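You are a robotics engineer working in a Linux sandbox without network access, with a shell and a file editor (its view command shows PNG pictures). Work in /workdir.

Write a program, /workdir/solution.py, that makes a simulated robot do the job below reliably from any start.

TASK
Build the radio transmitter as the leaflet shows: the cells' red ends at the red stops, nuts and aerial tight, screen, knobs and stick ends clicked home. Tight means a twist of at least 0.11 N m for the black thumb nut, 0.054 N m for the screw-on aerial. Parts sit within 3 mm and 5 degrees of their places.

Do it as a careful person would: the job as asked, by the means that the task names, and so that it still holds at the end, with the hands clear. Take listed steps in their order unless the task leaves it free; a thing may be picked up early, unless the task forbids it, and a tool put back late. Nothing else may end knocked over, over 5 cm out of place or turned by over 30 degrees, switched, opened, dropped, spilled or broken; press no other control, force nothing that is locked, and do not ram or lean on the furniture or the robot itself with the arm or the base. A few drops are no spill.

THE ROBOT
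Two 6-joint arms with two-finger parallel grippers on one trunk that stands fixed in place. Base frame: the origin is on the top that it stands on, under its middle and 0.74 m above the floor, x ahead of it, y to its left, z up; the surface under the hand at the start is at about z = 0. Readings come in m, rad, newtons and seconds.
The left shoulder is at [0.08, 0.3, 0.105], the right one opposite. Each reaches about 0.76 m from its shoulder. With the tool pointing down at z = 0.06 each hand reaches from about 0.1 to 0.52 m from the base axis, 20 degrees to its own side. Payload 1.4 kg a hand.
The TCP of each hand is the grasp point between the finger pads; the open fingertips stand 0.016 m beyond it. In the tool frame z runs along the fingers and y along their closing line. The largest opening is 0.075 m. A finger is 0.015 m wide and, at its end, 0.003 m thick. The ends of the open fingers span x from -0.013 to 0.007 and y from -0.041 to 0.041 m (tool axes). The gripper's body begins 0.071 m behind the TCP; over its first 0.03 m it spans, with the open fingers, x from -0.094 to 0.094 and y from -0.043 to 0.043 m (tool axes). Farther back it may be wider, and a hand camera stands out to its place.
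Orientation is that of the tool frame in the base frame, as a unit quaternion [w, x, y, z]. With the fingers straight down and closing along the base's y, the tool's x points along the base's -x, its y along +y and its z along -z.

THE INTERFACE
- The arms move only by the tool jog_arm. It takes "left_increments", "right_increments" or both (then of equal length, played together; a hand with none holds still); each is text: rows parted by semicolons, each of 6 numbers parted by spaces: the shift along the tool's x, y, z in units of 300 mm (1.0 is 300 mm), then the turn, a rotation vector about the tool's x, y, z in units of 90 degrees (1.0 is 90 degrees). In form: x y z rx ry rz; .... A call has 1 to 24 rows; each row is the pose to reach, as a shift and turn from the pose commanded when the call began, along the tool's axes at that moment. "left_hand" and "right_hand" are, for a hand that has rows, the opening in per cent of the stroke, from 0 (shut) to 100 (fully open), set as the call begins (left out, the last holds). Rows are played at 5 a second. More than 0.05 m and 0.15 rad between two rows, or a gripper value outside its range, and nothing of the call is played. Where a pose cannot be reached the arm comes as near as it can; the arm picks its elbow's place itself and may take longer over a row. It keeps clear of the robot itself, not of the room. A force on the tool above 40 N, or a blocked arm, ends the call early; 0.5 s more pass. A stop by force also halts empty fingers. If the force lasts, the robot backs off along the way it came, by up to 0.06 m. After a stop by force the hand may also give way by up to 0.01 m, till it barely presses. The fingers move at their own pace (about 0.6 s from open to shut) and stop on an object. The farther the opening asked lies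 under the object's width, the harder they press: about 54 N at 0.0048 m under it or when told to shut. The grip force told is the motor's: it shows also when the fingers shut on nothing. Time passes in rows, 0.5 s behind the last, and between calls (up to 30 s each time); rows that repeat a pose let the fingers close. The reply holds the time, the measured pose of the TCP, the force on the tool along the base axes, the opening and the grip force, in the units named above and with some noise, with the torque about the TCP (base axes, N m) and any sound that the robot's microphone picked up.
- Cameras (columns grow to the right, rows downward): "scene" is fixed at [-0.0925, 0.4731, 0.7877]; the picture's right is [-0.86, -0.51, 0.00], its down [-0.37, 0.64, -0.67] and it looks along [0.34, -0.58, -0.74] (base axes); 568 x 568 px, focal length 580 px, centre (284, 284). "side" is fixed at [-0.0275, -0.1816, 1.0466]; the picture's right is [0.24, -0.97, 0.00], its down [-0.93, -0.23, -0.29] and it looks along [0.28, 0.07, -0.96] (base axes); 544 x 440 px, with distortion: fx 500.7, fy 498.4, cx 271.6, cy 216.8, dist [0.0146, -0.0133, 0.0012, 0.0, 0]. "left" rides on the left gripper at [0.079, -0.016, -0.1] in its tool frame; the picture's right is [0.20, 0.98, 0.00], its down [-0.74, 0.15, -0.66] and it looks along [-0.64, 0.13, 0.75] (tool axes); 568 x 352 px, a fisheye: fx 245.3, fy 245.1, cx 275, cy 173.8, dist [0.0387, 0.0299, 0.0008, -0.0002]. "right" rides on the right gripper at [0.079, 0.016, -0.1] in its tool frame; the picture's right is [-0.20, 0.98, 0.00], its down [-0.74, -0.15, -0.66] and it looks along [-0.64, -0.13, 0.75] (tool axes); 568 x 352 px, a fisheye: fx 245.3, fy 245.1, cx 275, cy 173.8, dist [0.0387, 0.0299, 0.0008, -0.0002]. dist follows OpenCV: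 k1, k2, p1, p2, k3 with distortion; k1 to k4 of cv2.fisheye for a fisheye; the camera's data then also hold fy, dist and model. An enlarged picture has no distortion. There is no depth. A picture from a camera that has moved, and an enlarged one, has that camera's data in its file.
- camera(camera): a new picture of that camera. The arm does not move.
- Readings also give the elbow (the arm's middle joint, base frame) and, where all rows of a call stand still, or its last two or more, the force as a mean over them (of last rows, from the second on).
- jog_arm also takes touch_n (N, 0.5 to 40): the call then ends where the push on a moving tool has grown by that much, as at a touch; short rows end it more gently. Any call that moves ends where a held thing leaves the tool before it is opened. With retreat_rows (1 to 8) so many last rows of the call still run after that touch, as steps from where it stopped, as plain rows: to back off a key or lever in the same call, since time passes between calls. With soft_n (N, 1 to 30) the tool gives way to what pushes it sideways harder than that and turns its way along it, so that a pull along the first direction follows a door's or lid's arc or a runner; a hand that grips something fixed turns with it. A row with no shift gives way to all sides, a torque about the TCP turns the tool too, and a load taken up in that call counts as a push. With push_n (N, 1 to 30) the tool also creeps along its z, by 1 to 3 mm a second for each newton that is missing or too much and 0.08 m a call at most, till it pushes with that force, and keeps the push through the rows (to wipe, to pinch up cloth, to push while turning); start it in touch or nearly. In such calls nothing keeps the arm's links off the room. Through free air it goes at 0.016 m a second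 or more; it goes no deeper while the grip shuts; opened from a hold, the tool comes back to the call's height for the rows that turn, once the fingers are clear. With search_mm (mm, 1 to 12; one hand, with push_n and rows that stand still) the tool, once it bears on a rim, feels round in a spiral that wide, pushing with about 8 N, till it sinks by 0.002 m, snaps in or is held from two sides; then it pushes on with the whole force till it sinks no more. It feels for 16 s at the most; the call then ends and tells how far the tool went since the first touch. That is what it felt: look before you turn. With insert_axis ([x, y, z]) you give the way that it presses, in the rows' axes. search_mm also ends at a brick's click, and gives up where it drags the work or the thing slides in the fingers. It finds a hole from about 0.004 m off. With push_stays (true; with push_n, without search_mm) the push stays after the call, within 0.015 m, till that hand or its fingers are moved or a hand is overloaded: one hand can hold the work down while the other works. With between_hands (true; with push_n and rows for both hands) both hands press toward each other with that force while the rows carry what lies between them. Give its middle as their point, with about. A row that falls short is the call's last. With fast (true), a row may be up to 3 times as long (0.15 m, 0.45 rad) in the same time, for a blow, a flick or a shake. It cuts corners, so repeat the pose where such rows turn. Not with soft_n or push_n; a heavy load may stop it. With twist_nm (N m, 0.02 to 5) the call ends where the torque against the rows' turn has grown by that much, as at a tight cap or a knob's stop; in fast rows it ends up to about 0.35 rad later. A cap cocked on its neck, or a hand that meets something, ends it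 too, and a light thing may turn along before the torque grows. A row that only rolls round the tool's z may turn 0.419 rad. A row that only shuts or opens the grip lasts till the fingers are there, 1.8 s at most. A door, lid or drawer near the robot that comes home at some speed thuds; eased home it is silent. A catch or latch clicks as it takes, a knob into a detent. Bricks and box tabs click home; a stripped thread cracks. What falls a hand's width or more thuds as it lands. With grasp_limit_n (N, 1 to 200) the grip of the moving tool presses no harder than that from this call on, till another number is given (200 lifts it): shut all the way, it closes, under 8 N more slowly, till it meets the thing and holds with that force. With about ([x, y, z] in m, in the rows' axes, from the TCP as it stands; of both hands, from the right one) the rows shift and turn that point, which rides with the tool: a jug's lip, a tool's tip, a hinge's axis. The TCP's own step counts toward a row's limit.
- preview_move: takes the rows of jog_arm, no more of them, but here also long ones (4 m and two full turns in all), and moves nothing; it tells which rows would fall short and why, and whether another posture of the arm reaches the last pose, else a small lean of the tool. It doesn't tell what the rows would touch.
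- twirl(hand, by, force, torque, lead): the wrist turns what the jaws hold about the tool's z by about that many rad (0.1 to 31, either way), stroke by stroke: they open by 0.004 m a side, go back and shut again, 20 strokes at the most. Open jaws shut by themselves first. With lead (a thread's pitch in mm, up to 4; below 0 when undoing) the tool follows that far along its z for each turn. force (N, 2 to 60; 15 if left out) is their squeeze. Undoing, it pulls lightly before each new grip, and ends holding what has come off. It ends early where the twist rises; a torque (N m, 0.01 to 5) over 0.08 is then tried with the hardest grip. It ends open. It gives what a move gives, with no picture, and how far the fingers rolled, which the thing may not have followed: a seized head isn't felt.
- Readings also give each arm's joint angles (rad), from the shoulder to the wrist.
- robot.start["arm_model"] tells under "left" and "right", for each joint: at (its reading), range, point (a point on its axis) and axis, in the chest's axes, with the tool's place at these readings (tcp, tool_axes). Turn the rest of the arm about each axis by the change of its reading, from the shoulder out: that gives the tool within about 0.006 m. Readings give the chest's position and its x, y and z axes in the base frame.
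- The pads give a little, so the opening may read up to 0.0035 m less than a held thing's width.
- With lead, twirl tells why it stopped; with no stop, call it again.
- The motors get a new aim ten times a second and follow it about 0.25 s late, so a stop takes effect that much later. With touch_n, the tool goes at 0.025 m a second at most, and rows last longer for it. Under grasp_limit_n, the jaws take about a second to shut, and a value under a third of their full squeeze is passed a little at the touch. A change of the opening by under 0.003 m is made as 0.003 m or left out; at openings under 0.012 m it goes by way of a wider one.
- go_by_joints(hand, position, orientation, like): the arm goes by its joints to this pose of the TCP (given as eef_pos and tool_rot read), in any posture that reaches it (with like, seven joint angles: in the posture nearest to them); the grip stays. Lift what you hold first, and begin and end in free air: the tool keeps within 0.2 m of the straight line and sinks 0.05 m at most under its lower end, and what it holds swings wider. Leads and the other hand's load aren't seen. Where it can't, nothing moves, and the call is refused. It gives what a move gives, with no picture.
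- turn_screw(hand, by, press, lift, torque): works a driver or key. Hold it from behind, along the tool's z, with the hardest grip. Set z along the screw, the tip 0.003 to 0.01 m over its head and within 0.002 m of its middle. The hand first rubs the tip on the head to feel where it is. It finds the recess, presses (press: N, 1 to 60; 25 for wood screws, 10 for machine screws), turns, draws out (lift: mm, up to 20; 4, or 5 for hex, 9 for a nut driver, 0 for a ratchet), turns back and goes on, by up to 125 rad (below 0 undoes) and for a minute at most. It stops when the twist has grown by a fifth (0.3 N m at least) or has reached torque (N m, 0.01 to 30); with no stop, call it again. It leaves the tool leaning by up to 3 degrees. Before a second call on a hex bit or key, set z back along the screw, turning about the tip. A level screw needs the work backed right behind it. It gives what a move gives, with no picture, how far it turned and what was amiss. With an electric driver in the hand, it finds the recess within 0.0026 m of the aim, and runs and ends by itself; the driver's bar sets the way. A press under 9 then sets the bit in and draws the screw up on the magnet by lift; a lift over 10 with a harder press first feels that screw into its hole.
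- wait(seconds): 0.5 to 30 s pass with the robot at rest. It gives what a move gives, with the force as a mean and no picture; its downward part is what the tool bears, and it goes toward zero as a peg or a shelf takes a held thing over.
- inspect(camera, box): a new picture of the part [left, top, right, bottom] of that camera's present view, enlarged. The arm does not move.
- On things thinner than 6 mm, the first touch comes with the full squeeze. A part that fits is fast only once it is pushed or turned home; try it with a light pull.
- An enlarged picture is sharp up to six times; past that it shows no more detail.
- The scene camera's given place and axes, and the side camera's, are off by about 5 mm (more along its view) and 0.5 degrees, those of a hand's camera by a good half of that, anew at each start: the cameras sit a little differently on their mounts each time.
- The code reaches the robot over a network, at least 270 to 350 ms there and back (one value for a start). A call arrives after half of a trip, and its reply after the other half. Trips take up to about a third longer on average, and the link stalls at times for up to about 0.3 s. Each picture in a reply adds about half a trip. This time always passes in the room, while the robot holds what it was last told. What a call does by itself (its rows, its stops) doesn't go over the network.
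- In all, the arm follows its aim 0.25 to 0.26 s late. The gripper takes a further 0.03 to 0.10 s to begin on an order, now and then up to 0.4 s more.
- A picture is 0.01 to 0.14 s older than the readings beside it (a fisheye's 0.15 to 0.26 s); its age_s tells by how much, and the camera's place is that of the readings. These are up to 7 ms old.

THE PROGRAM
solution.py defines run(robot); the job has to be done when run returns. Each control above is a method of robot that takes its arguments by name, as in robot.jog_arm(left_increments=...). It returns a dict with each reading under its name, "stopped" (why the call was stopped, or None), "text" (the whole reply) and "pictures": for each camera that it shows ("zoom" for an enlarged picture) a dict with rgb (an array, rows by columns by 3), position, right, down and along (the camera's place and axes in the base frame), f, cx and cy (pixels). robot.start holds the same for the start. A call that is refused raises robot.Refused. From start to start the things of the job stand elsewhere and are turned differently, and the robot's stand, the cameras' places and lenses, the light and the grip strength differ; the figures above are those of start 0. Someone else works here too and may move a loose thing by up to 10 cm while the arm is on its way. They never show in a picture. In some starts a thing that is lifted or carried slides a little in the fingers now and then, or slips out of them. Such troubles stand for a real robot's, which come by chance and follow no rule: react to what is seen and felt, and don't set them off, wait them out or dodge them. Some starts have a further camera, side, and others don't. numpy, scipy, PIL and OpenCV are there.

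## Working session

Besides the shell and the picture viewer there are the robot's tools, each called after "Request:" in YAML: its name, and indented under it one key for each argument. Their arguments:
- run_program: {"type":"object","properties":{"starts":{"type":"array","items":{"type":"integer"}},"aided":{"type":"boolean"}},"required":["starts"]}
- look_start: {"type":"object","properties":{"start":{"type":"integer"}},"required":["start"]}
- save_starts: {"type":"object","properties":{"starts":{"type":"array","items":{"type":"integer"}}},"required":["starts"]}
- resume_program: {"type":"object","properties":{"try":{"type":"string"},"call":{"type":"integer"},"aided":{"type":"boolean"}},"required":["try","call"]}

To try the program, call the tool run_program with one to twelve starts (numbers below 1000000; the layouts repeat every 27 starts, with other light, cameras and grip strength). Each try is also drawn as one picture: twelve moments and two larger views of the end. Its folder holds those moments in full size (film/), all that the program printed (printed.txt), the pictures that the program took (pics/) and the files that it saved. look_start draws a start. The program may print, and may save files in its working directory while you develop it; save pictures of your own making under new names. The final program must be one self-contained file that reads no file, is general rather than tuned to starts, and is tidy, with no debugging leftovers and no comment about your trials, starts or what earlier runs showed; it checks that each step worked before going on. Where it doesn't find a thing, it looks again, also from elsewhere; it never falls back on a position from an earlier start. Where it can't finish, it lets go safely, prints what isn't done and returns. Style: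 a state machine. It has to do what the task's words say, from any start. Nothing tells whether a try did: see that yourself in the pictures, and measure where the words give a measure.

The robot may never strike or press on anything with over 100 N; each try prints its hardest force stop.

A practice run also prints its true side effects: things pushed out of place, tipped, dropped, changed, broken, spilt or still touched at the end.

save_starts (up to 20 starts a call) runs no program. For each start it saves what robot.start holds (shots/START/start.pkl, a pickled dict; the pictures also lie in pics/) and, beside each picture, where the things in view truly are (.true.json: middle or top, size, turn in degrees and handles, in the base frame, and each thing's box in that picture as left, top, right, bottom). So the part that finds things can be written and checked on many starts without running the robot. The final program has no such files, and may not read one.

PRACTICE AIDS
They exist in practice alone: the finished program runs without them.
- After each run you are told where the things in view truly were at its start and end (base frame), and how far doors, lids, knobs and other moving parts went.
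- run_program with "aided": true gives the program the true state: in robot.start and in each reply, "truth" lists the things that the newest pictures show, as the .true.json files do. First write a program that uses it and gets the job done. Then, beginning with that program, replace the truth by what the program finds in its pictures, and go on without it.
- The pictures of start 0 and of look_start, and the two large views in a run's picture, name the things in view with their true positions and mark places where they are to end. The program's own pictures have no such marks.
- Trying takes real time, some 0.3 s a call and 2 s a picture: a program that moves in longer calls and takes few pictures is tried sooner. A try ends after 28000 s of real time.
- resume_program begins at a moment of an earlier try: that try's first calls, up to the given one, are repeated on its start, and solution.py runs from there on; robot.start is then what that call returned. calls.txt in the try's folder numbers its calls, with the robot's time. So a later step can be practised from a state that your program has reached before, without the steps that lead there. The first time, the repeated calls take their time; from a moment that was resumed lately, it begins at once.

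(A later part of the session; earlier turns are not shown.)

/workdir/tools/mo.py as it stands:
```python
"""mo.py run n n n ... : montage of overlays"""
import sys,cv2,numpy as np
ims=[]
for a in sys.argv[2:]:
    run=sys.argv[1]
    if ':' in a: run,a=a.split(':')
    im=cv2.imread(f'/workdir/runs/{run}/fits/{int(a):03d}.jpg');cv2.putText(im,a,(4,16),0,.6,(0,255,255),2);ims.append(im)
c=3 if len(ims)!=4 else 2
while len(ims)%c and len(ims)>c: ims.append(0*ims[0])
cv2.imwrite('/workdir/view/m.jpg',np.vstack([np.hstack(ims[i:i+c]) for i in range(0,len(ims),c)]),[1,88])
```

```bash
cd /workdir; python tools/mo.py 035_start399 53 54 58 63; grep -n "pic .* cell\|cell" runs/035_start399/log.txt | awk '$2<=160' | cut -c1-170 | head -20; cat src/j_find.py
```

```text
68:  77  150.3 find cell 14 0.5s 0.82 [0.16, 0.181] z0.1 0.81 [0.04, 0.081] z0.0
73:  77  150.3 find cell tray 14 1.2s 0.82 [0.139, 0.078] z1.0 0.64 [0.573, 0.392] z1.0 0.64 [0.541, 0.346] z1.0 0.53 [0.03, 0.066] z1.0
169: 160  311.1 == choose cell pat 1.00 real 368 cpu 44 mem 293


# ---------------------------------------------------------------- finding things by their colours and edges

TONES = ("robot", "table", "red", "orange", "yellow", "green", "blue", "dark", "grey", "light")
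PASSES_FOR = {
    "table": {"table": 1, "dark": 0.3, "grey": 0.4, "blue": 0.3},
    "red": {"red": 1, "orange": 0.3, "light": 0.3, "dark": 0.2},
    "orange": {"orange": 1, "red": 0.6, "yellow": 0.6},
    "yellow": {"yellow": 1, "orange": 0.6},
    "gold": {"yellow": 1, "orange": 1, "dark": 0.4, "grey": 0.4, "light": 0.5},
    "green": {"green": 1, "dark": 0.3, "light": 0.2, "grey": 0.2},
    "blue": {"blue": 1, "table": 0.6, "light": 0.5, "grey": 0.4},
    "dark": {"dark": 1, "grey": 0.7, "light": 0.2, "table": 0.15},
    "silver": {"light": 1, "grey": 1, "dark": 0.6, "table": 0.3},
    "white": {"light": 1, "grey": 0.7, "dark": 0.15, "table": 0.1}}
WORTH = {colour: np.array([0.5] + [tones.get(tone, 0) for tone in TONES[1:]], np.float32) for colour, tones in PASSES_FOR.items()}


def robot_in(picture):
    """Where the fingers show in a picture, and where any part of the robot may."""
    fingers = np.zeros(picture.rgb.shape[:2], np.uint8)
    for solids, place in picture.fingers:
        blot(picture, fingers, solids, place, 3, 1)
    rays = picture.rays(np.stack(np.meshgrid(*(np.arange(2, size, 4) for size in picture.size)), 2))
    towards = picture.bones - picture.pose[:3, 3]
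    arms = (rays @ towards.T > np.sqrt(np.maximum(norm(towards) ** 2 - 0.055 ** 2, 0))).any(2).astype(np.uint8)
    return cv2.erode(fingers, disc(8)) > 0, (fingers | cv2.resize(arms, tuple(picture.size), interpolation=cv2.INTER_NEAREST)) > 0


def tones_of(picture):
    """The number in TONES of each pixel."""
    if hasattr(picture, "labels"):
        return picture.labels
    fingers, robot = robot_in(picture)
    rgb = cv2.GaussianBlur(picture.rgb.astype(np.float32), (0, 0), 1.0) + 2
    if fingers.sum() > 300:
        grey = rgb[fingers].mean(0) / np.float32([1.05, 1.0, 0.96])
        picture.cast[:] = np.clip(grey.mean() / grey, 0.85, 1.18) ** 0.7
    rgb *= picture.cast
    hue, saturation, value = np.moveaxis(cv2.cvtColor(rgb, cv2.COLOR_RGB2HSV), 2, 0)
    soft = cv2.GaussianBlur(picture.tones, (0, 0), 1.0)
    slope = np.sqrt(sum((cv2.Sobel(soft, cv2.CV_32F, *order, scale=1 / 8) ** 2).mean(2) for order in ((1, 0), (0, 1))))
    warmth = rgb[..., 0] / rgb[..., 2]
    bluish = (warmth < 0.8) & (hue > 180) & (hue < 230)
    smooth = np.where(warmth < 0.88, slope < 0.02, (slope < 0.012) & ((warmth < 1.06) | (value < 70))) & ~robot
    count, patches = cv2.connectedComponents(smooth.astype(np.uint8), connectivity=4)
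    blue_patches = np.bincount(patches.ravel(), bluish.ravel(), count) > 0.3 * np.bincount(patches.ravel(), minlength=count)
    table = blue_patches[patches] & smooth | bluish & (warmth < 0.74) & (value > 50)
    around = cv2.blur((value * table).astype(np.float32), (61, 61)) + 0.02 * (np.median(value[table]) if table.any() else 120)
    brightness = value * (cv2.blur(table.astype(np.float32), (61, 61)) + 0.02) / around
    labels = np.select([brightness < 0.72, brightness < 1.15], [TONES.index("dark"), TONES.index("grey")], TONES.index("light"))
    labels[table] = TONES.index("table")
    vivid = (saturation > 0.42) & (saturation * value > 24)
    for tone, low, high in (("red", 335, 361), ("red", 0, 12), ("orange", 12, 38), ("yellow", 38, 68), ("green", 68, 172)):
        labels[vivid & (hue >= low) & (hue < high)] = TONES.index(tone)
    labels[(saturation > 0.66) & (hue > 203) & (hue < 250) & (brightness > 0.8)] = TONES.index("blue")
    picture.labels = np.where(robot, 0, labels).astype(np.uint8)
    return picture.labels


def blot(picture, image, solids, place, margin, value):
    """Paints over solids in an image of the picture's size, and margin pixels round them."""
    for solid in solids:
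        corners = carry(place, solid.corners)
        if (unit(corners - picture.pose[:3, 3]) @ picture.pose[:3, 2]).min() > 0.2:
            hull = cv2.convexHull(np.rint(picture.project(corners)).astype(np.int32))
            cv2.fillConvexPoly(image, hull, value)
            cv2.polylines(image, [hull], True, value, 2 * margin + 1)


def skin_in(picture, kind, pose):
    """The pixels and colours of the skin points of a kind that face the camera, with a ring of table round them if it is low."""
    points, normals, colours = kind.skin
    eye = carry(inverse(pose), picture.pose[:3, 3])
    shown = np.flatnonzero((normals * unit(eye - points)).sum(1) > 0.2)
    shown = shown[~hidden(kind.shape.solids, points[shown], eye)]
    hull = cv2.convexHull(picture.project(carry(pose, kind.shape.corners)).astype(np.float32))[:, 0]
    angles = np.arange(24 * (kind.lowest(pose) < 8 * MM)) * np.pi / 12
    outward = np.c_[np.cos(angles), np.sin(angles)]
    ring = hull[(hull @ outward.T).argmax(0)] + outward * 4 * MM * picture.focal[0] / norm(eye)
    return np.vstack([picture.project(carry(pose, points[shown])), ring]), np.r_[colours[shown], ["table"] * len(ring)]


def likeness(picture, pixels, colours, reach=0):
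    """How well the colours at the pixels agree with the expected ones, for each shift up to reach."""
    shifts = np.arange(-reach, reach + 1, max(reach // 7, 1))
    u, v = np.rint(pixels).astype(int).T
    labels = np.pad(tones_of(picture), 1)
    seen = labels[np.clip(v[:, None, None] + shifts[:, None] + 1, 0, len(labels) - 1),
                  np.clip(u[:, None, None] + shifts + 1, 0, labels.shape[1] - 1)]
    total, weights = 0, 0
    for colour in set(colours):
        own = colours == colour
        weight = own.sum() ** 0.5
        total, weights = total + weight * WORTH[colour][seen[own]].mean(0), weights + weight
    return total / weights, shifts


def patches_of(picture, kind, known, chart, askew=False):
    """The middle pixels of the patches of colour that could belong to a thing of that kind."""
    colour, tones, least, most = kind.telltale
    mask = np.isin(tones_of(picture), [TONES.index(tone) for tone in tones.split()]).astype(np.uint8)
    scale = picture.focal[0] / picture.pose[2, 3] * MM * max(-picture.pose[2, 2], 0.7)
    for thing in known:
        if askew:
            blot(picture, mask, [solid for solid in thing.shape.solids if solid.colour == colour], thing.pose, int(scale), 0)
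        elif TRAY not in (kind, thing.kind) or CELL not in (kind, thing.kind):
            blot(picture, mask, thing.shape.solids, thing.pose, int(2 * scale), 0)
        elif kind is TRAY:
            blot(picture, mask, thing.shape.solids, thing.pose, 0, 1)
    mask = cv2.morphologyEx(mask, cv2.MORPH_CLOSE, disc(max(scale * min(least ** 0.5 / 8, 4), 1)))
    mask = opened(mask, scale * min(least ** 0.5 / 6, 20)).astype(np.uint8)
    _, _, boxes, middles = cv2.connectedComponentsWithStats(mask)
    for box, middle in zip(boxes[1:], middles[1:]):
        place = picture.on_level(middle, 0.01)
        pitch = norm(place - picture.pose[:3, 3]) / picture.focal[0]
        slant = max(unit(place - picture.pose[:3, 3]) @ picture.pose[:3, 2], 0.1) ** 1.5
        area = box[4] * (pitch / MM) ** 2
        if least < area < most / slant ** 2 and kind.size > 30 * pitch * slant and chart.open[chart.cell(place)]:
            yield middle


def rests_of(kind, toppled):
    """The poses over the origin in which a thing of that kind may be met."""
    for rest in kind.stances if toppled or kind in (STICK_END, AERIAL) else kind.stances[:1]:
        period = (kind.turns or 360) if abs(rest[2, 2]) > 0.7 else 1
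        for yaw in np.arange(0, 360 / period, np.clip(0.9 / kind.size, 5, 20)):
            yield frame(rot_z(yaw * DEG), (2 * MM if kind is CELL else 0) * UP) @ rest


def recognise(picture, kind, pixel, rests, known, sway, askew=False):
    """The best (merit, pose) of a thing of that kind, in about one of those poses, whose telltale colour is at the pixel."""
    place, guesses = picture.on_level(pixel, 0.03 if askew else 0.01) * [1, 1, 0], []
    reach = int(((12 if askew else 4) * MM + 0.1 * kind.size) * picture.focal[0] / norm(place - picture.pose[:3, 3]))
    for rest in rests:
        pose = shifted(rest, place)
        pixels, colours = skin_in(picture, kind, pose)
        telltale = pixels[colours == kind.telltale[0]]
        if len(telltale):
            move = pixel - telltale.mean(0)
            worth, shifts = likeness(picture, pixels + move, colours, reach)
            move = move + shifts[list(np.unravel_index(worth.argmax(), worth.shape))][::-1]
            middle = carry(pose, kind.shape.middle)
            guesses.append((worth.max(), shifted(pose, picture.on_level(picture.project(middle) + move, middle[2]) - middle)))
    guesses.sort(key=lambda guess: -guess[0])
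    poses = [pose for worth, pose in guesses[:8 if kind.size > 0.2 else 18] if worth > max(0.55, guesses[0][0] - 0.12)]
    if not poses:
        return 0.0, None
    screens = picture.fingers + [(thing.shape.solids, thing.pose) for thing in known if norm(thing.middle - place) < 0.12]
    fits = matches(picture, kind.shape, poses, resting_spread(kind, poses[0], 4 * MM, 6 * DEG, askew) + sway, screens, 8 if askew else 4)
    return max(((merit(picture, kind, fit), fit.pose) for fit in fits), key=lambda pair: pair[0])


def merit(picture, kind, fit):
    """How sure it is, from 0 to 1, that a fit has met a thing of that kind."""
    pixels, colours = skin_in(picture, kind, fit.pose)
    u, v = np.clip(np.rint(pixels), 0, picture.size - 1).astype(int).T
    shown = picture.holds(pixels) & (tones_of(picture)[v, u] > 0)
    if shown.sum() < 10:
        return 0.0
    colouring = likeness(picture, pixels[shown], colours[shown])[0].max()
    for colour in ("red", "blue", "green", "yellow"):
        own = shown & (colours == colour)
        if own.sum() >= 8:
            colouring *= min(0.1 + WORTH[colour][tones_of(picture)[v[own], u[own]]].mean() / 0.45, 1)
    return float(fit.score ** 0.6 * colouring ** 0.4 * min(shown.mean() / 0.7, 1) ** 0.5)


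def find(pictures, kind, known, chart, sway_of, least, toppled=False):
    """The things of a kind that the pictures show besides the known ones, each with its merit, the surest first."""
    guesses = []
    for picture in pictures:
        for pixel in patches_of(picture, kind, known, chart):
            place = picture.on_level(pixel, 0.01)
            if not any(worth > 0.8 and norm(carry(pose, kind.shape.middle) - place) < 0.45 * kind.size for worth, pose in guesses):
                sway = sway_of(picture.hand, picture.joints, place)
                guesses.append(recognise(picture, kind, pixel, rests_of(kind, toppled), known, sway))
    found = []
    for worth, pose in sorted(guesses, key=lambda guess: -guess[0]):
        if worth > least:
            thing = Thing(kind, pose, 4 * MM)
            if not any(overlap(thing, other) for other in known + [other for _, other in found]):
                found.append((worth, thing))
    return found


def find_fallen(pictures, kind, known, chart, sway_of, point):
    """The surest (merit, thing) of a kind that has fallen near a point onto known things."""
    heights, chance, rests = chart.relief(known).exact[::4, ::4], np.random.default_rng(0), list(rests_of(kind, True))
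    found = [(0.0, None)]
    for picture in pictures:
        for pixel in [picture.project(point * [1, 1, 0] + 0.03 * UP), *patches_of(picture, kind, known, chart, True)]:
            place = picture.on_level(pixel, 0.03)
            under = np.minimum(heights[chart.around(place, kind.size / 2)], 0.045)
            if picture.holds(pixel) and norm((place - point)[:2]) < 0.12 and under.any():
                levels = np.linspace(*np.percentile(under, (25, 85)), 400 // len(rests))
                tumbled = [frame(rot(chance.normal(0, min(0.01 / kind.size, 0.16), 3)), level * UP) @ rest for level in levels for rest in rests]
                worth, pose = recognise(picture, kind, pixel, tumbled, known, sway_of(picture.hand, picture.joints, place), True)
                thing = Thing(kind, pose, 5 * MM, True)
                if worth and not any(overlap(thing, other) for other in known):
                    found.append((worth, thing))
    return max(found, key=lambda pair: pair[0])


def overlap(thing, other):
    """Whether two things are so near that they can't both be there."""
    if TRAY in (thing.kind, other.kind) and thing.kind is not other.kind:
        return False
    if thing.kind is other.kind and norm(thing.middle - other.middle) < 0.012:
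        return True
    footprint = cv2.convexHull(carry(other.pose, other.shape.corners)[:, :2].astype(np.float32))
    if other.kind is not BACK and not thing.askew and cv2.pointPolygonTest(footprint, thing.middle[:2].tolist(), True) > -3 * MM:
        return True
    depth = depth_in(other.shape.solids, carry(inverse(other.pose) @ thing.pose, thing.kind.skin[0]))
    return depth > (max(6 * MM, 0.1 * thing.kind.size) if thing.askew else 3 * MM)
```

View /workdir/view/m.jpg

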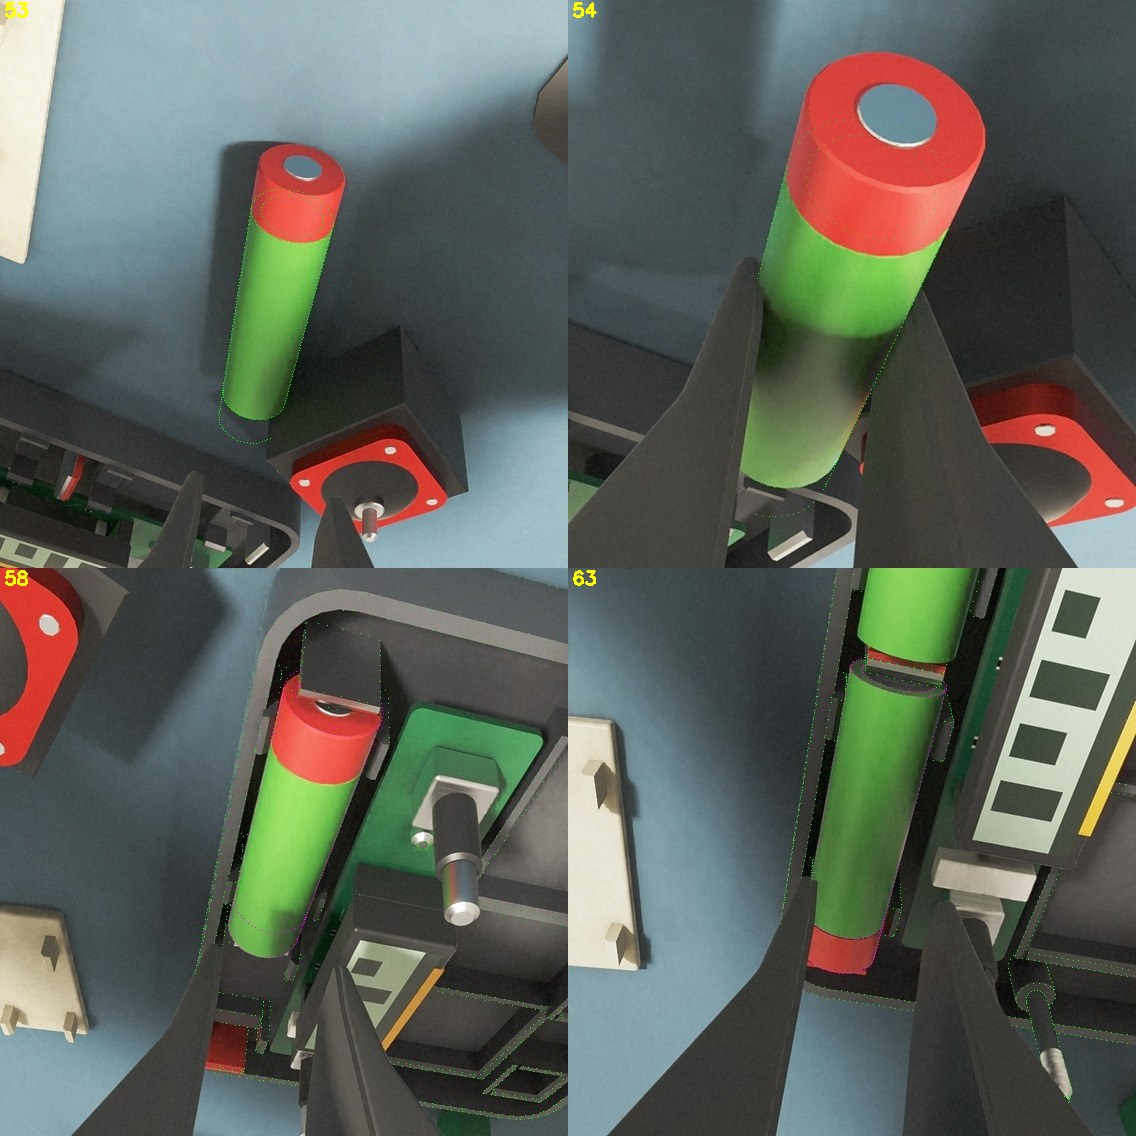

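```bash
cd /workdir; cat src/m_job.py
```

```text
# ---------------------------------------------------------------- the job

class Unfinished(Exception):
    """The job can't go on."""


class Job:
    """The state machine: each state does its work, checks it, and returns the next state."""

    OVERHEAD = 55 * MM
    PECKS = ((0, 0), (-1.1, 0), (1.1, 0), (0, 1.2), (0, -1.2), (-2.2, 0), (2.2, 0))

    def __init__(self, robot):
        self.body = Body(robot)
        self.things, self.letdowns, self.seated, self.steps = [], [], {}, list(STEPS)
        self.sight = Sight(self.body, self.things)
        self.first_wall = min(-0.42, self.body.hands[1].pose[1, 3] - 0.1)
        self.chart = self.blank_chart()
        self.chance = np.random.default_rng(0)
        self.thing = self.taking = self.leaving = self.spin = self.last_seen = self.turning = None
        self.final, self.patience, self.barred, self.misses, self.clicks, self.turned = False, 1.0, [], 0, 0, 0.0

    def run(self):
        state = self.wake
        try:
            while state:
                try:
                    state = state()
                except Slip:
                    state = self.recover
        except (Unfinished, self.body.robot.Refused) as reason:
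            self.give_up(reason)

    def give_up(self, reason):
        """Puts down what is held, draws the hands back and tells what is left."""
        print("Not done:", ", ".join(step.kind.name for step in self.steps), "-", reason)
        self.patience = 1.0
        with contextlib.suppress(Unfinished, Slip, self.body.robot.Refused):
            while self.taking and self.hand.load:
                self.put_aside()()
            if self.taking:
                self.release(self.hand.opening + 8 * MM)
        with contextlib.suppress(Slip, self.body.robot.Refused):
            self.withdraw()

    def spend(self, share):
        """Uses up a share of the patience that there is for one step."""
        self.patience -= share
        if self.patience < 0:
            raise Unfinished("the " + self.step.kind.name + " could not be put in")

    @property
    def step(self):
        return self.steps[0]

    @property
    def hand(self):
        return self.taking.hand

    @property
    def back(self):
        return next((thing for thing in self.things if thing.kind is BACK), None)

    def loose(self, kind):
        return [thing for thing in self.things if thing.kind is kind and thing not in self.seated.values()]

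    def missing(self, kind):
        return kind.count - sum(thing.kind is kind for thing in self.things)

    # ------------------------------------------------------------ moving about

    def blank_chart(self):
        return Chart([hand.foot for hand in self.body.hands], self.first_wall)

    def planner(self, without=None, blanket=0.0):
        return Planner(self.body.hands, self.chart.relief([thing for thing in self.things if thing is not without], blanket),
                       self.barred)

    def go(self, hand, pose, opening=None):
        """Brings the hand to a pose by a clear way, over all loose things if it can, and tells whether it got there."""
        width = hand.opening if opening is None else max(opening, hand.opening)
        for blanket in (self.OVERHEAD, 0.0):
            planner = self.planner(blanket=blanket)
            way = planner.route(hand, pose, width)
            if way is None and self.park(self.body.other(hand)):
                way = planner.route(hand, pose, width)
            if way is not None:
                return hand.travel(way, opening)
        return False

    def park(self, hand):
        """Folds the arm away over its own side, and tells whether it had to move."""
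        for swing, blanket in itertools.product((0.7, 0.4, 0.1), (self.OVERHEAD, 0.0)):
            folded = np.array([swing * hand.side, -0.2, 1.65, 1.25, 0, 0])
            if np.abs(hand.joints - folded).max() < 0.1:
                return False
            planner = self.planner(blanket=blanket)
            if planner.passable(hand, folded[None], hand.opening, 0.02):
                way = planner.route(hand, hand.arm.links(folded)[6, 0], hand.opening)
                if way is not None:
                    return hand.travel(way)
        return False

    def visit(self, hand, point, span, distance):
        """Brings the hand's camera over a point, and tells whether it could."""
        views, costs = self.sight.views(hand, self.planner(blanket=self.OVERHEAD), point, span, distance)
        order = np.argsort(costs + 0.5 * self.chance.random(len(costs)))
        return any(self.go(hand, hand.arm.links(views[number])[6, 0]) for number in order[:4])

    def frame_on(self, hand, thing):
        """A picture of a thing from where the hand is."""
        spread = 3 * thing.doubt + 6 * MM + self.sight.sway(hand, hand.joints, thing.middle)[:3, :3].trace() ** 0.5
        return hand.picture(carry(thing.pose, thing.shape.corners), spread)

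    def confirm(self, hand, thing):
        """Measures a thing from where the hand is, and tells whether it is there."""
        thing.doubt = max(thing.doubt, 4 * MM)
        picture = self.frame_on(hand, thing)
        fit = self.sight.locate(picture, thing)
        return fit is not None and fit.count > 120 and max(merit(picture, thing.kind, fit), fit.score - 0.02) > 0.5

    # ------------------------------------------------------------ getting to know the arms and the table

    def wake(self):
        """Folds the arms away, and looks with the fixed cameras for the shells to calibrate them by."""
        cameras = [camera for camera in ("scene", "side") if camera in self.body.robot.start["pictures"]]
        pictures = [self.body.overview(camera) for camera in cameras]
        for hand in self.body.hands:
            self.park(hand)
        pictures += [self.body.overview(camera) for camera in cameras]
        self.take_marks(pictures, 0.74)
        return self.calibrate

    def take_marks(self, pictures, least):
        """Notes the shells that the pictures show, and nothing else of what was seen with so rough an aim."""
        self.things.clear()
        self.take_stock(pictures, (BACK, FACE), least)
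        for thing in self.things:
            thing.put(flat(thing.pose), 0.01)
        self.chart = self.blank_chart()

    def calibrate(self):
        """Calibrates one arm after the other; where an arm gets too few looks at a shell, the hands seek the shells anew."""
        for hand in self.body.hands:
            sightings = self.sight.calibration.sightings[hand.arm]
            self.look_round(hand, sightings)
            for distance in (0.4, 0.33, 0.44, 0.36):
                if len(sightings) < 6 or not hand.trimmed:
                    self.take_marks(self.sweep(self.chart.around(np.array([0.28, 0]), 0.25), distance), 0.7)
                    self.look_round(hand, sightings)
            if len(sightings) < 3 or not hand.trimmed:
                raise Unfinished("the " + hand.name + " arm can't be calibrated")
        return self.survey

    def look_round(self, hand, sightings):
        """Looks at the shells from the sides that tell most about the arm's errors."""
        self.park(self.body.other(hand))
        planner, tried = self.planner(blanket=self.chart.UNSEEN), [hand.joints]
        marks = [thing for thing in self.things if norm(thing.middle - hand.foot) < 0.8]
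        for _ in range(16):
            hand.trimmed = hand.trimmed or trim_camera(hand)
            distances, margin = ((0.22, 0.32), 0.015) if len(sightings) > 1 else ((0.36,), 0.04)
            options = [(cost - self.sight.gain(hand, joints, mark.middle), mark, joints)
                       for mark in marks for distance in distances
                       for joints, cost in zip(*self.sight.views(hand, planner, mark.middle, 0.1, distance, margin))
                       if np.abs(tried - joints).max(1).min() > 0.3]
            if not options or len(sightings) > 7 and hand.trimmed:
                break
            for _, mark, joints in sorted(options, key=lambda option: option[0] + self.chance.random())[:6]:
                way = planner.route(hand, hand.arm.links(joints)[6, 0], hand.opening)
                tried.append(joints)
                if way is not None and hand.travel(way):
                    self.sight.locate(self.frame_on(hand, mark), mark)
                    break
            for mark in marks:
                mark.pose = flat(mark.pose) if mark.spot is None else self.sight.calibration.pose_of(mark.spot)

    def sweep(self, wanted, distance):
        """Pictures from that distance which between them show the wanted cells of the chart."""
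        pictures, chart, span = [], self.chart, 0.38 * distance
        chances = 2 * wanted
        for hand in sorted(self.body.hands, key=lambda hand: hand.pose[1, 3] * hand.side):
            while True:
                own = (chances > 0) & (chart.y * hand.side >= 0) & (chart.y > chart.wall - 0.12)
                amount = cv2.boxFilter(own.astype(np.float32), -1, (int(1.3 * span / chart.PITCH) | 1,) * 2, normalize=False)
                worthwhile = amount >= (200 if distance > 0.35 else 8)
                if not worthwhile.any():
                    break
                pull = worthwhile * cv2.GaussianBlur(amount, (0, 0), 6) * np.exp(-norm(chart.points - hand.pose[:3, 3]) / 0.5)
                point = chart.points[np.unravel_index(pull.argmax(), pull.shape)]
                if abs(point[1]) < 0.2:
                    self.park(self.body.other(hand))
                if self.visit(hand, point, span, distance):
                    pictures.append(hand.picture(point, span))
                    labels = tones_of(pictures[-1])
                    chances[chart.add(pictures[-1], labels == TONES.index("table"), labels > 0)] = 0
                    chart.update(self.things)
                chances -= chart.around(point, span)
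        return pictures

    def letdowns_at(self, point):
        """How often a thing that was thought to be there has not borne a closer look."""
        return sum(norm(point - place) < 0.012 for place in self.letdowns)

    def take_stock(self, pictures, kinds, least, toppled=False):
        """Adds the missing things of those kinds that the pictures show."""
        for kind in kinds:
            if self.missing(kind):
                found = find(pictures, kind, self.things, self.chart, self.sight.sway, least - 0.12 * (kind is TRAY), toppled)
                sure = [thing for worth, thing in found if kind is TRAY or worth - 0.08 * self.letdowns_at(thing.middle) > least]
                self.things += sure[:self.missing(kind)]
                self.chart.update(self.things)

    def survey(self):
        """Looks over the whole table, then closer at what is not explained."""
        self.take_stock(self.sweep(self.chart.bench, 0.36), KINDS, 0.73)
        for distance, least in ((0.27, 0.71), (0.22, 0.68)):
            if any(self.missing(kind) for kind in KINDS if kind is not TRAY):
                self.take_stock(self.sweep(self.chart.puzzling, distance), KINDS, least, True)
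        return self.choose

    def search(self):
        """Looks for a part that isn't where it was: near that place first, then at what is not explained, then everywhere."""
        kind, chart = self.step.kind if self.back else BACK, self.chart
        rounds = [(False, chart.puzzling, 0.25, 0.74), (False, chart.bench, 0.33, 0.7), (False, chart.bench, 0.26, 0.64)]
        if self.last_seen is not None:
            rounds[:0] = [(True, chart.around(self.last_seen, radius), 0.28, least) for radius, least in ((0.06, 0.72), (0.14, 0.68))]
        missing = self.missing(kind)
        for near, cells, distance, least in rounds:
            pictures = self.sweep(cells, distance)
            self.take_stock(pictures, [kind], least, True)
            if near and self.back and self.missing(kind) == missing:
                worth, thing = find_fallen(pictures, kind, self.things, chart, self.sight.sway, self.last_seen)
                if thing and worth - 0.08 * self.letdowns_at(thing.middle) > least:
                    self.things.append(thing)
            if self.missing(kind) < missing:
                return self.choose
        if self.back and self.loose(kind):
            return self.choose
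        raise Unfinished("the " + kind.name + " is nowhere to be seen")

    def lose(self, thing):
        self.last_seen = thing.middle
        self.letdowns.append(thing.middle)
        self.things.remove(thing)
        return self.search

    def recover(self):
        """Opens the hand that has lost its load, and has the load looked for."""
        hand = self.hand
        self.last_seen, hand.load = carry(hand.pose @ hand.in_hand, self.thing.shape.middle), None
        hand.set_opening(hand.grip.width + 8 * MM)
        return self.search

    def move_work(self, motion):
        for thing in (self.back, *self.seated.values()):
            thing.pose = motion @ thing.pose

    def locate_work(self, picture):
        """Moves the shell and all that is in it to where the picture shows it, and tells whether it does."""
        mark = self.seated.get(FACE_STEP, self.back)
        self.move_work(flat(self.back.pose) @ inverse(self.back.pose))
        for doubt in (2.5 * MM, 8 * MM):
            seen = Thing(mark.kind, mark.pose, doubt)
            fit = self.sight.locate(picture, seen)
            if fit and (doubt < 5 * MM or fit.score > 0.62):
                self.move_work(seen.pose @ inverse(mark.pose))
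                return True
        return False

    def track(self):
        """Has a free hand look for the shell, with all that is in it, round the place where it was."""
        self.spend(0.1)
        parts, before = [self.back, *self.seated.values()], self.back.pose
        pieces = [piece.moved(inverse(before) @ part.pose) for part in parts for piece in part.shape.pieces]
        work = Kind("radio", pieces, 1, ("white" if FACE_STEP in self.seated else "dark", " ".join(TONES[2:]), 9000, 60000))
        others = [thing for thing in self.things if thing not in parts]
        hands = [hand for hand in self.body.hands if not hand.load]
        for attempt, hand in zip(range(10), itertools.cycle(hands)):
            point = (before[:3, 3] + self.chance.normal(0, 0.012 * attempt, 3)) * [1, 1, 0]
            self.park(self.body.other(hand))
            if self.visit(hand, point, 0.15, 0.38):
                for _, found in find([hand.picture(point, 0.2)], work, others, self.chart, self.sight.sway, 0.62)[:1]:
                    self.move_work(flat(found.pose) @ inverse(before))
                    self.chart.update(self.things)
                    return self.reroute if self.hand.load else self.choose
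        raise Unfinished("the shell is nowhere to be seen")

    # ------------------------------------------------------------ fetching a part

    @property
    def seat(self):
        step = self.step
        return self.seated[step.on].pose @ inverse(step.on.seat) @ step.seat if step.on else self.back.pose @ step.seat
< truncated lines 297-358 >
...arest(thing.pose, stance.part)
        if norm(thing.middle - before) > 8 * MM or norm(gap(part, stance.part)[3:]) > 15 * DEG:
            return self.choose
        stance.part = part
        return self.grasp

    def grasp(self):
        """Lowers the open fingers round the part, shuts them and lifts it."""
        hand, thing, stance = self.hand, self.thing, self.taking
        tool, above = stance.part @ stance.grip.pose, hand.pose
        if hand.glide(shifted(tool, 14 * MM * stance.away), stride=0.01)[2] < -10 * MM:
            hand.glide(above)
            return self.bar(stance)
        if hand.glide(tool, stride=0.005)[2] > -5 * MM and hand.settle(tool, 0.7 * MM, 2)[2] > -3.5 * MM:
            held = inverse(hand.pose) @ stance.part
            hand.set_opening(0, 4)
            if stance.grip.least - 5 * MM < hand.opening < stance.grip.width + 2 * MM:
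                hand.anchor = hand.in_hand = self.squared(held, stance.grip)
                hand.grip = stance.grip
                self.take_up()
                hand.glide(shifted(hand.pose, 0.025 * stance.away / stance.away[2]), stride=0.01)
                self.sight.weigh_load(hand.picture(self.framing()))
                return self.carry if self.final else self.set_down
            hand.set_opening(stance.opening)
        hand.glide(above)
        self.spend(0.05)
        return self.bar(stance) if self.chance.random() < 0.5 else self.choose

    @staticmethod
    def squared(held, grip):
        """How a part sits in the hand once the pads have centred and squared it."""
        nominal = inverse(grip.pose)
        pivot = np.array([0, 0, 12 * MM])
        miss = gap(shifted(held, -pivot) @ inverse(shifted(nominal, -pivot)), np.eye(4)) * [1, 0, 1, 0, 1, 0]
        return frame(None, pivot) @ nudged(np.eye(4), miss) @ shifted(nominal, -pivot)

    def framing(self, *others):
        """Points round the load, for a picture of it."""
        pose, shape = self.hand.pose @ self.hand.in_hand, self.hand.load.shape
        corners = carry(pose, shape.corners)
        return np.vstack([corners + unit(corners - carry(pose, shape.middle)) * 0.012, *others])

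    def reroute(self):
        """Finds a new way to the seat for the load, or else a place on the table."""
        self.spend(0.03)
        self.leaving = self.goals(self.planner()).get((self.hand, self.hand.grip))
        return self.carry if self.leaving else self.put_aside

    def put_aside(self):
        """Finds a place on the table for the load."""
        self.spend(0.05)
        key = self.hand, self.hand.grip
        stances = [stop[key] for stop in self.planner().stops(self.thing, [self.hand.grip]) if key in stop]
        self.leaving = min(stances, key=lambda stance: stance.cost, default=self.taking)
        return self.set_down

    def set_down(self):
        """Stands the load on the table."""
        hand, thing, stance = self.hand, self.thing, self.leaving
        if not self.go(hand, shifted(stance.part, 0.02 * UP) @ inverse(hand.in_hand)):
            return self.bar(stance)
        self.sight.weigh_load(hand.picture(self.framing()))
        tool = stance.part @ inverse(hand.in_hand)
        if hand.glide(shifted(tool, 3 * MM * UP), stride=0.006, free=False)[2] < -6 * MM:
            hand.glide(shifted(hand.pose, 0.03 * UP))
            return self.bar(stance)
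        for _ in range(4):
            if hand.glide(shifted(tool, (min(hand.pose[2, 3] - tool[2, 3], 2 * MM) - 4 * MM) * UP), 0.002, free=False)[2] < -1.3 * MM:
                break
        self.release(stance.opening)
        thing.put(stance.part, (8 if stance.grip.rough else 4) * MM)
        return self.choose if self.sight.locate(self.frame_on(hand, thing), thing) else self.lose(thing)

    def take_up(self):
        """Counts the part as the hand's load."""
        self.things.remove(self.thing)
        self.hand.load = self.thing

    def let_go(self):
        """Counts the load among the things again, where it now is."""
        hand = self.hand
        thing, hand.load = hand.load, None
        thing.put(hand.pose @ hand.in_hand, 3 * MM)
        self.things.append(thing)

    def release(self, opening):
        """Eases the hand, opens it and draws it up."""
        hand = self.hand
        hand.press(0, 1)
        if hand.load:
            self.let_go()
        hand.set_opening(opening, 1)
        hand.glide(shifted(hand.pose, 0.03 * UP), stride=0.008)

    # ------------------------------------------------------------ putting a part in

    def over_seat(self, height):
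        """The tool's pose that holds the load so high over its seat."""
        shift = self.back.pose[:3, :3] @ [0, self.step.bias * (height < 8 * MM), height]
        return shifted(self.seat, shift) @ self.spin @ inverse(self.hand.in_hand)

    @property
    def height(self):
        return self.hand.pose[2, 3] - self.over_seat(0)[2, 3]

    def carry(self):
        """Brings the load over its seat, and makes sure that the work is still there."""
        hand, step, before = self.hand, self.step, self.seat
        self.spin = frame(before[:3, :3].T @ step.kind.nearest(before, self.leaving.part)[:3, :3])
        hover = self.hover(self.over_seat(step.rise + 10 * MM), hand.opening)
        if step.kind is FACE:
            asides = [hover @ frame(None, [back, side * far, 0]) for far, back in ((0.15, 0), (0.13, -0.05), (0.13, 0.05)) for side in (-1, 1)]
            asides[:2] = sorted(asides[:2], key=lambda pose: norm(pose[:3, 3] - hand.pose[:3, 3]))
            looks = (hand.picture(carry(self.back.pose, BACK.shape.box)) for pose in asides
                     if hand.arm.room(hand.arm.joints(pose)) > 0.05 and self.go(hand, pose))
            if not any(map(self.locate_work, looks)) and self.misses % 2 == 0:
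                self.misses += 1
                return self.track
            hover = self.hover(self.over_seat(step.rise + 10 * MM), hand.opening)
        if not self.go(hand, hover):
            return self.bar(self.leaving)
        if not self.study_seat():
            return self.track
        return self.reroute if norm(gap(self.seat, before) * [1, 1, 0, 0, 0, 0.08]) > 12 * MM else self.align

    def study_seat(self):
        """Measures the load and the work in one picture, and tells whether the work is there."""
        step = self.step
        picture = self.hand.picture(self.framing(carry(self.seat, circle(0, 0, 0, 70, 8)) + step.rise * UP))
        self.sight.weigh_load(picture)
        if step.kind is FACE:
            return True
        if not self.locate_work(picture):
            return False
        guide = self.seated.get(step.on, self.back)
        if step.on or FACE_STEP in self.seated:
            fit = self.sight.refine(picture, guide, [0.8, 0.8, 0.2], [0.2, 0.2, 0.5])
            if fit.score > FIRM:
                guide.pose = nudged(guide.pose, gap(fit.pose, guide.pose) * [1, 1, 0, 0, 0, 1])
        return True

    def align(self):
        """Holds the load just over its guide."""
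        hand, clear = self.hand, self.step.rise + 2.5 * MM
        for _ in range(4):
            target = self.over_seat(clear)
            miss = gap(target, hand.pose)
            if miss[2] < -6 * MM and norm(miss[:2]) > 2 * MM:
                hand.glide(shifted(target, -0.7 * miss[2] * UP))
            if norm(miss[:2]) < 1.5 * MM and abs(miss[2]) < 4 * MM:
                hand.settle(target, 0.45 * MM)
                return self.insert
            hand.settle(target, 1.5 * MM, 2)
            self.study_seat()
        return self.retry

    def retry(self):
        """Lifts the load off for another go; when that has failed too often, it is put down and taken anew."""
        self.spend(0.06)
        self.misses += 1
        self.hand.press(0, 1)
        self.hand.glide(shifted(self.hand.pose, max(self.step.rise + 10 * MM - self.height, 5 * MM) * UP), stride=0.005, free=False)
        if self.misses % 2:
            return self.carry
        self.barred.append(self.leaving)
        return self.put_aside

    def lower(self, height, aside):
        """Lowers the load by stages, that far beside its guide, and tells whether nothing held it up."""
        for _ in range(8):
            before = self.height
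            if before < height + 1.2 * MM:
                return True
            left = self.hand.glide(shifted(self.over_seat(max(before - 5 * MM, height)), aside), stride=0.003, free=False)
            if left[2] < -1.8 * MM or self.height > before - 0.3 * MM:
                return False
        return False

    def insert(self):
        """Lowers the load along its guide; where it meets the rim, it is lifted and tried a little to each side."""
        hand, step = self.hand, self.step
        fingertips = carry(inverse(self.back.pose) @ self.over_seat(0), FINGER_ENDS.at(hand.opening))[:, 2].min()
        short = max(step.short, RIM + MM - fingertips) if step.short else 0
        if short > step.short + 4 * MM:
            return self.put_aside
        entered = 5.7 * MM if step.push else step.rise - 2 * MM if step.twist else short + 2.5 * MM
        self.clicks, away = self.body.clicks, unit((self.seat[:3, 3] - hand.eye[:3, 3]) * [1, 1, 0])
        for ahead, sideways in self.PECKS:
            aside = (ahead * away + sideways * np.cross(UP, away)) * MM
            if aside.any():
                hand.press(0, 1)
                hand.settle(shifted(self.over_seat(self.height + 2.5 * MM), aside), 0.5 * MM, 3, free=False)
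            if self.lower(short + MM, aside):
                hand.settle(shifted(self.over_seat(short + MM), aside), 0.7 * MM, 2, free=False)
            if not short or self.height > entered:
                hand.press(2.5)
            if self.height > entered and not aside.any():
                self.study_seat()
            if self.height <= entered:
                return self.push if step.push else self.start_thread if step.twist else self.check
            entered += 0.25 * MM
        return self.retry

    def push(self):
        """Presses the load harder and harder till it clicks home."""
        for force in (10, 18, 25, 31, 36):
            if self.body.clicks > self.clicks:
                break
            self.hand.press(force)
        return self.check if self.body.clicks > self.clicks else self.retry

    def start_thread(self):
        """Leaves the load standing on its thread."""
        self.let_go()
        self.plan_strokes()
        self.turned = 0.0
        return self.run_down

    def plan_strokes(self):
        hand, part = self.hand, shifted(self.seat, 2 * MM * UP) @ self.spin
        self.turning = self.planner(self.thing).turning(hand, part, hand.grip, self.leaving.opening)

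    def along(self):
        """The number of the stroke's posture that the hand is nearest to."""
        return np.abs(self.turning[:, 5] - self.hand.joints[5]).argmin()

    def turn_back(self, number):
        """Opens the fingers and turns them back to that posture of the stroke."""
        number = max(number, 0)
        path = self.turning[number:self.along() + 1][::2][::-1]
        self.hand.stroke(np.vstack([path, self.turning[number]]), self.hand.grip.width + 14 * MM, fast=True)

    def turn(self, path, force, twist):
        """Turns the part while bearing down on it, and tells whether it met that twist."""
        before = self.hand.joints[5]
        stopped = self.hand.stroke(path, 0, force, twist_nm=twist)
        self.turned += self.hand.joints[5] - before
        return "torque" in (stopped or "")

    def run_down(self):
        """Turns the part down its thread, stroke by stroke, till it bears on its seat; one that never does is set on anew."""
        hand, shut = self.hand, self.hand.grip.width
        for _ in range(200):
            ahead = self.turning[self.along() + 1:][:23]
            if self.turned > 66 or shut < hand.grip.width - 6 * MM:
                break
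            if len(ahead):
                if self.turn(ahead, 6, 0.6 * self.step.twist):
                    return self.tighten
                shut = hand.opening
            self.turn_back(len(self.turning) - 24)
        self.spend(0.15)
        hand.glide(shifted(hand.pose, (self.step.rise - 3 * MM) * UP), stride=0.004)
        self.take_up()
        hand.set_opening(0, 4)
        return self.retry

    def tighten(self):
        """Presses on the part, so that the work stays put, and turns it slowly till it has borne the twist twice running."""
        hand = self.hand
        self.spend(0.005)
        self.turn_back(len(self.turning) // 2 - 3)
        self.locate_work(hand.picture(carry(self.seat, circle(0, 0, 0, 110, 8))))
        self.plan_strokes()
        for _ in range(2):
            self.turn_back(len(self.turning) // 2 - 3)
            hand.set_opening(0, 3)
            hand.press(8)
            ahead = self.turning[self.along():][:6]
            path = np.vstack([np.linspace(start, end, 5)[1:] for start, end in zip(ahead, ahead[1:])])
            if not self.turn(path, 8, self.step.twist):
                hand.press(0, 1)
                return self.run_down
        if self.turned < 20 and self.patience > 0.5:
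            self.spend(0.1)
            hand.press(0, 1)
            return self.run_down
        return self.check

    def check(self):
        """Lets the part go, and looks whether it is in its seat."""
        hand, step, thing = self.hand, self.step, self.thing
        self.release(min(self.leaving.opening, hand.grip.width + (4 if step.short else 8) * MM))
        for look in range(3):
            if look:
                self.visit(hand, self.seat[:3, 3], 0.05, 0.2)
            picture = hand.picture(carry(self.seat, circle(0, 0, 0, 180 if step.kind is FACE else 110, 8)))
            self.locate_work(picture)
            fit = match(picture, thing.shape, [self.seat], spread_of([0.7, 0.7, 4], [3, 3, 2]), self.sight.screens(picture, thing))
            miss = gap(fit.pose, self.seat) * (fit.score > FIRM)
            near = fit.score > 0.5 and norm(miss[:2]) < 2.6 * MM and miss[2] < 4 * MM and norm(miss[3:]) < 4.5 * DEG
            if step.kind is FACE:
                near &= (carry(fit.pose, FACE_BY_CELLS) - carry(self.seat, FACE_BY_CELLS))[2] < (4.3 - 3 * self.patience) * MM
            if step.push or step.twist or near:
                urged = shifted(self.seat, self.back.pose[:3, 1] * step.bias / 4)
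                thing.pose = urged if step.kind is FACE else nudged(self.seat, miss * [1, 1, 0, 0, 0, 1])
                self.seated[self.steps.pop(0)] = thing
                self.patience, self.barred, self.misses = 1.0, [], 0
                return self.choose
        self.spend(0.08)
        thing.put(fit.pose, 4 * MM, True)
        return self.choose if fit.score > 0.55 else self.lose(thing)

    def withdraw(self):
        for hand in self.body.hands:
            self.park(hand)


def run(robot):
    Job(robot).run()
```

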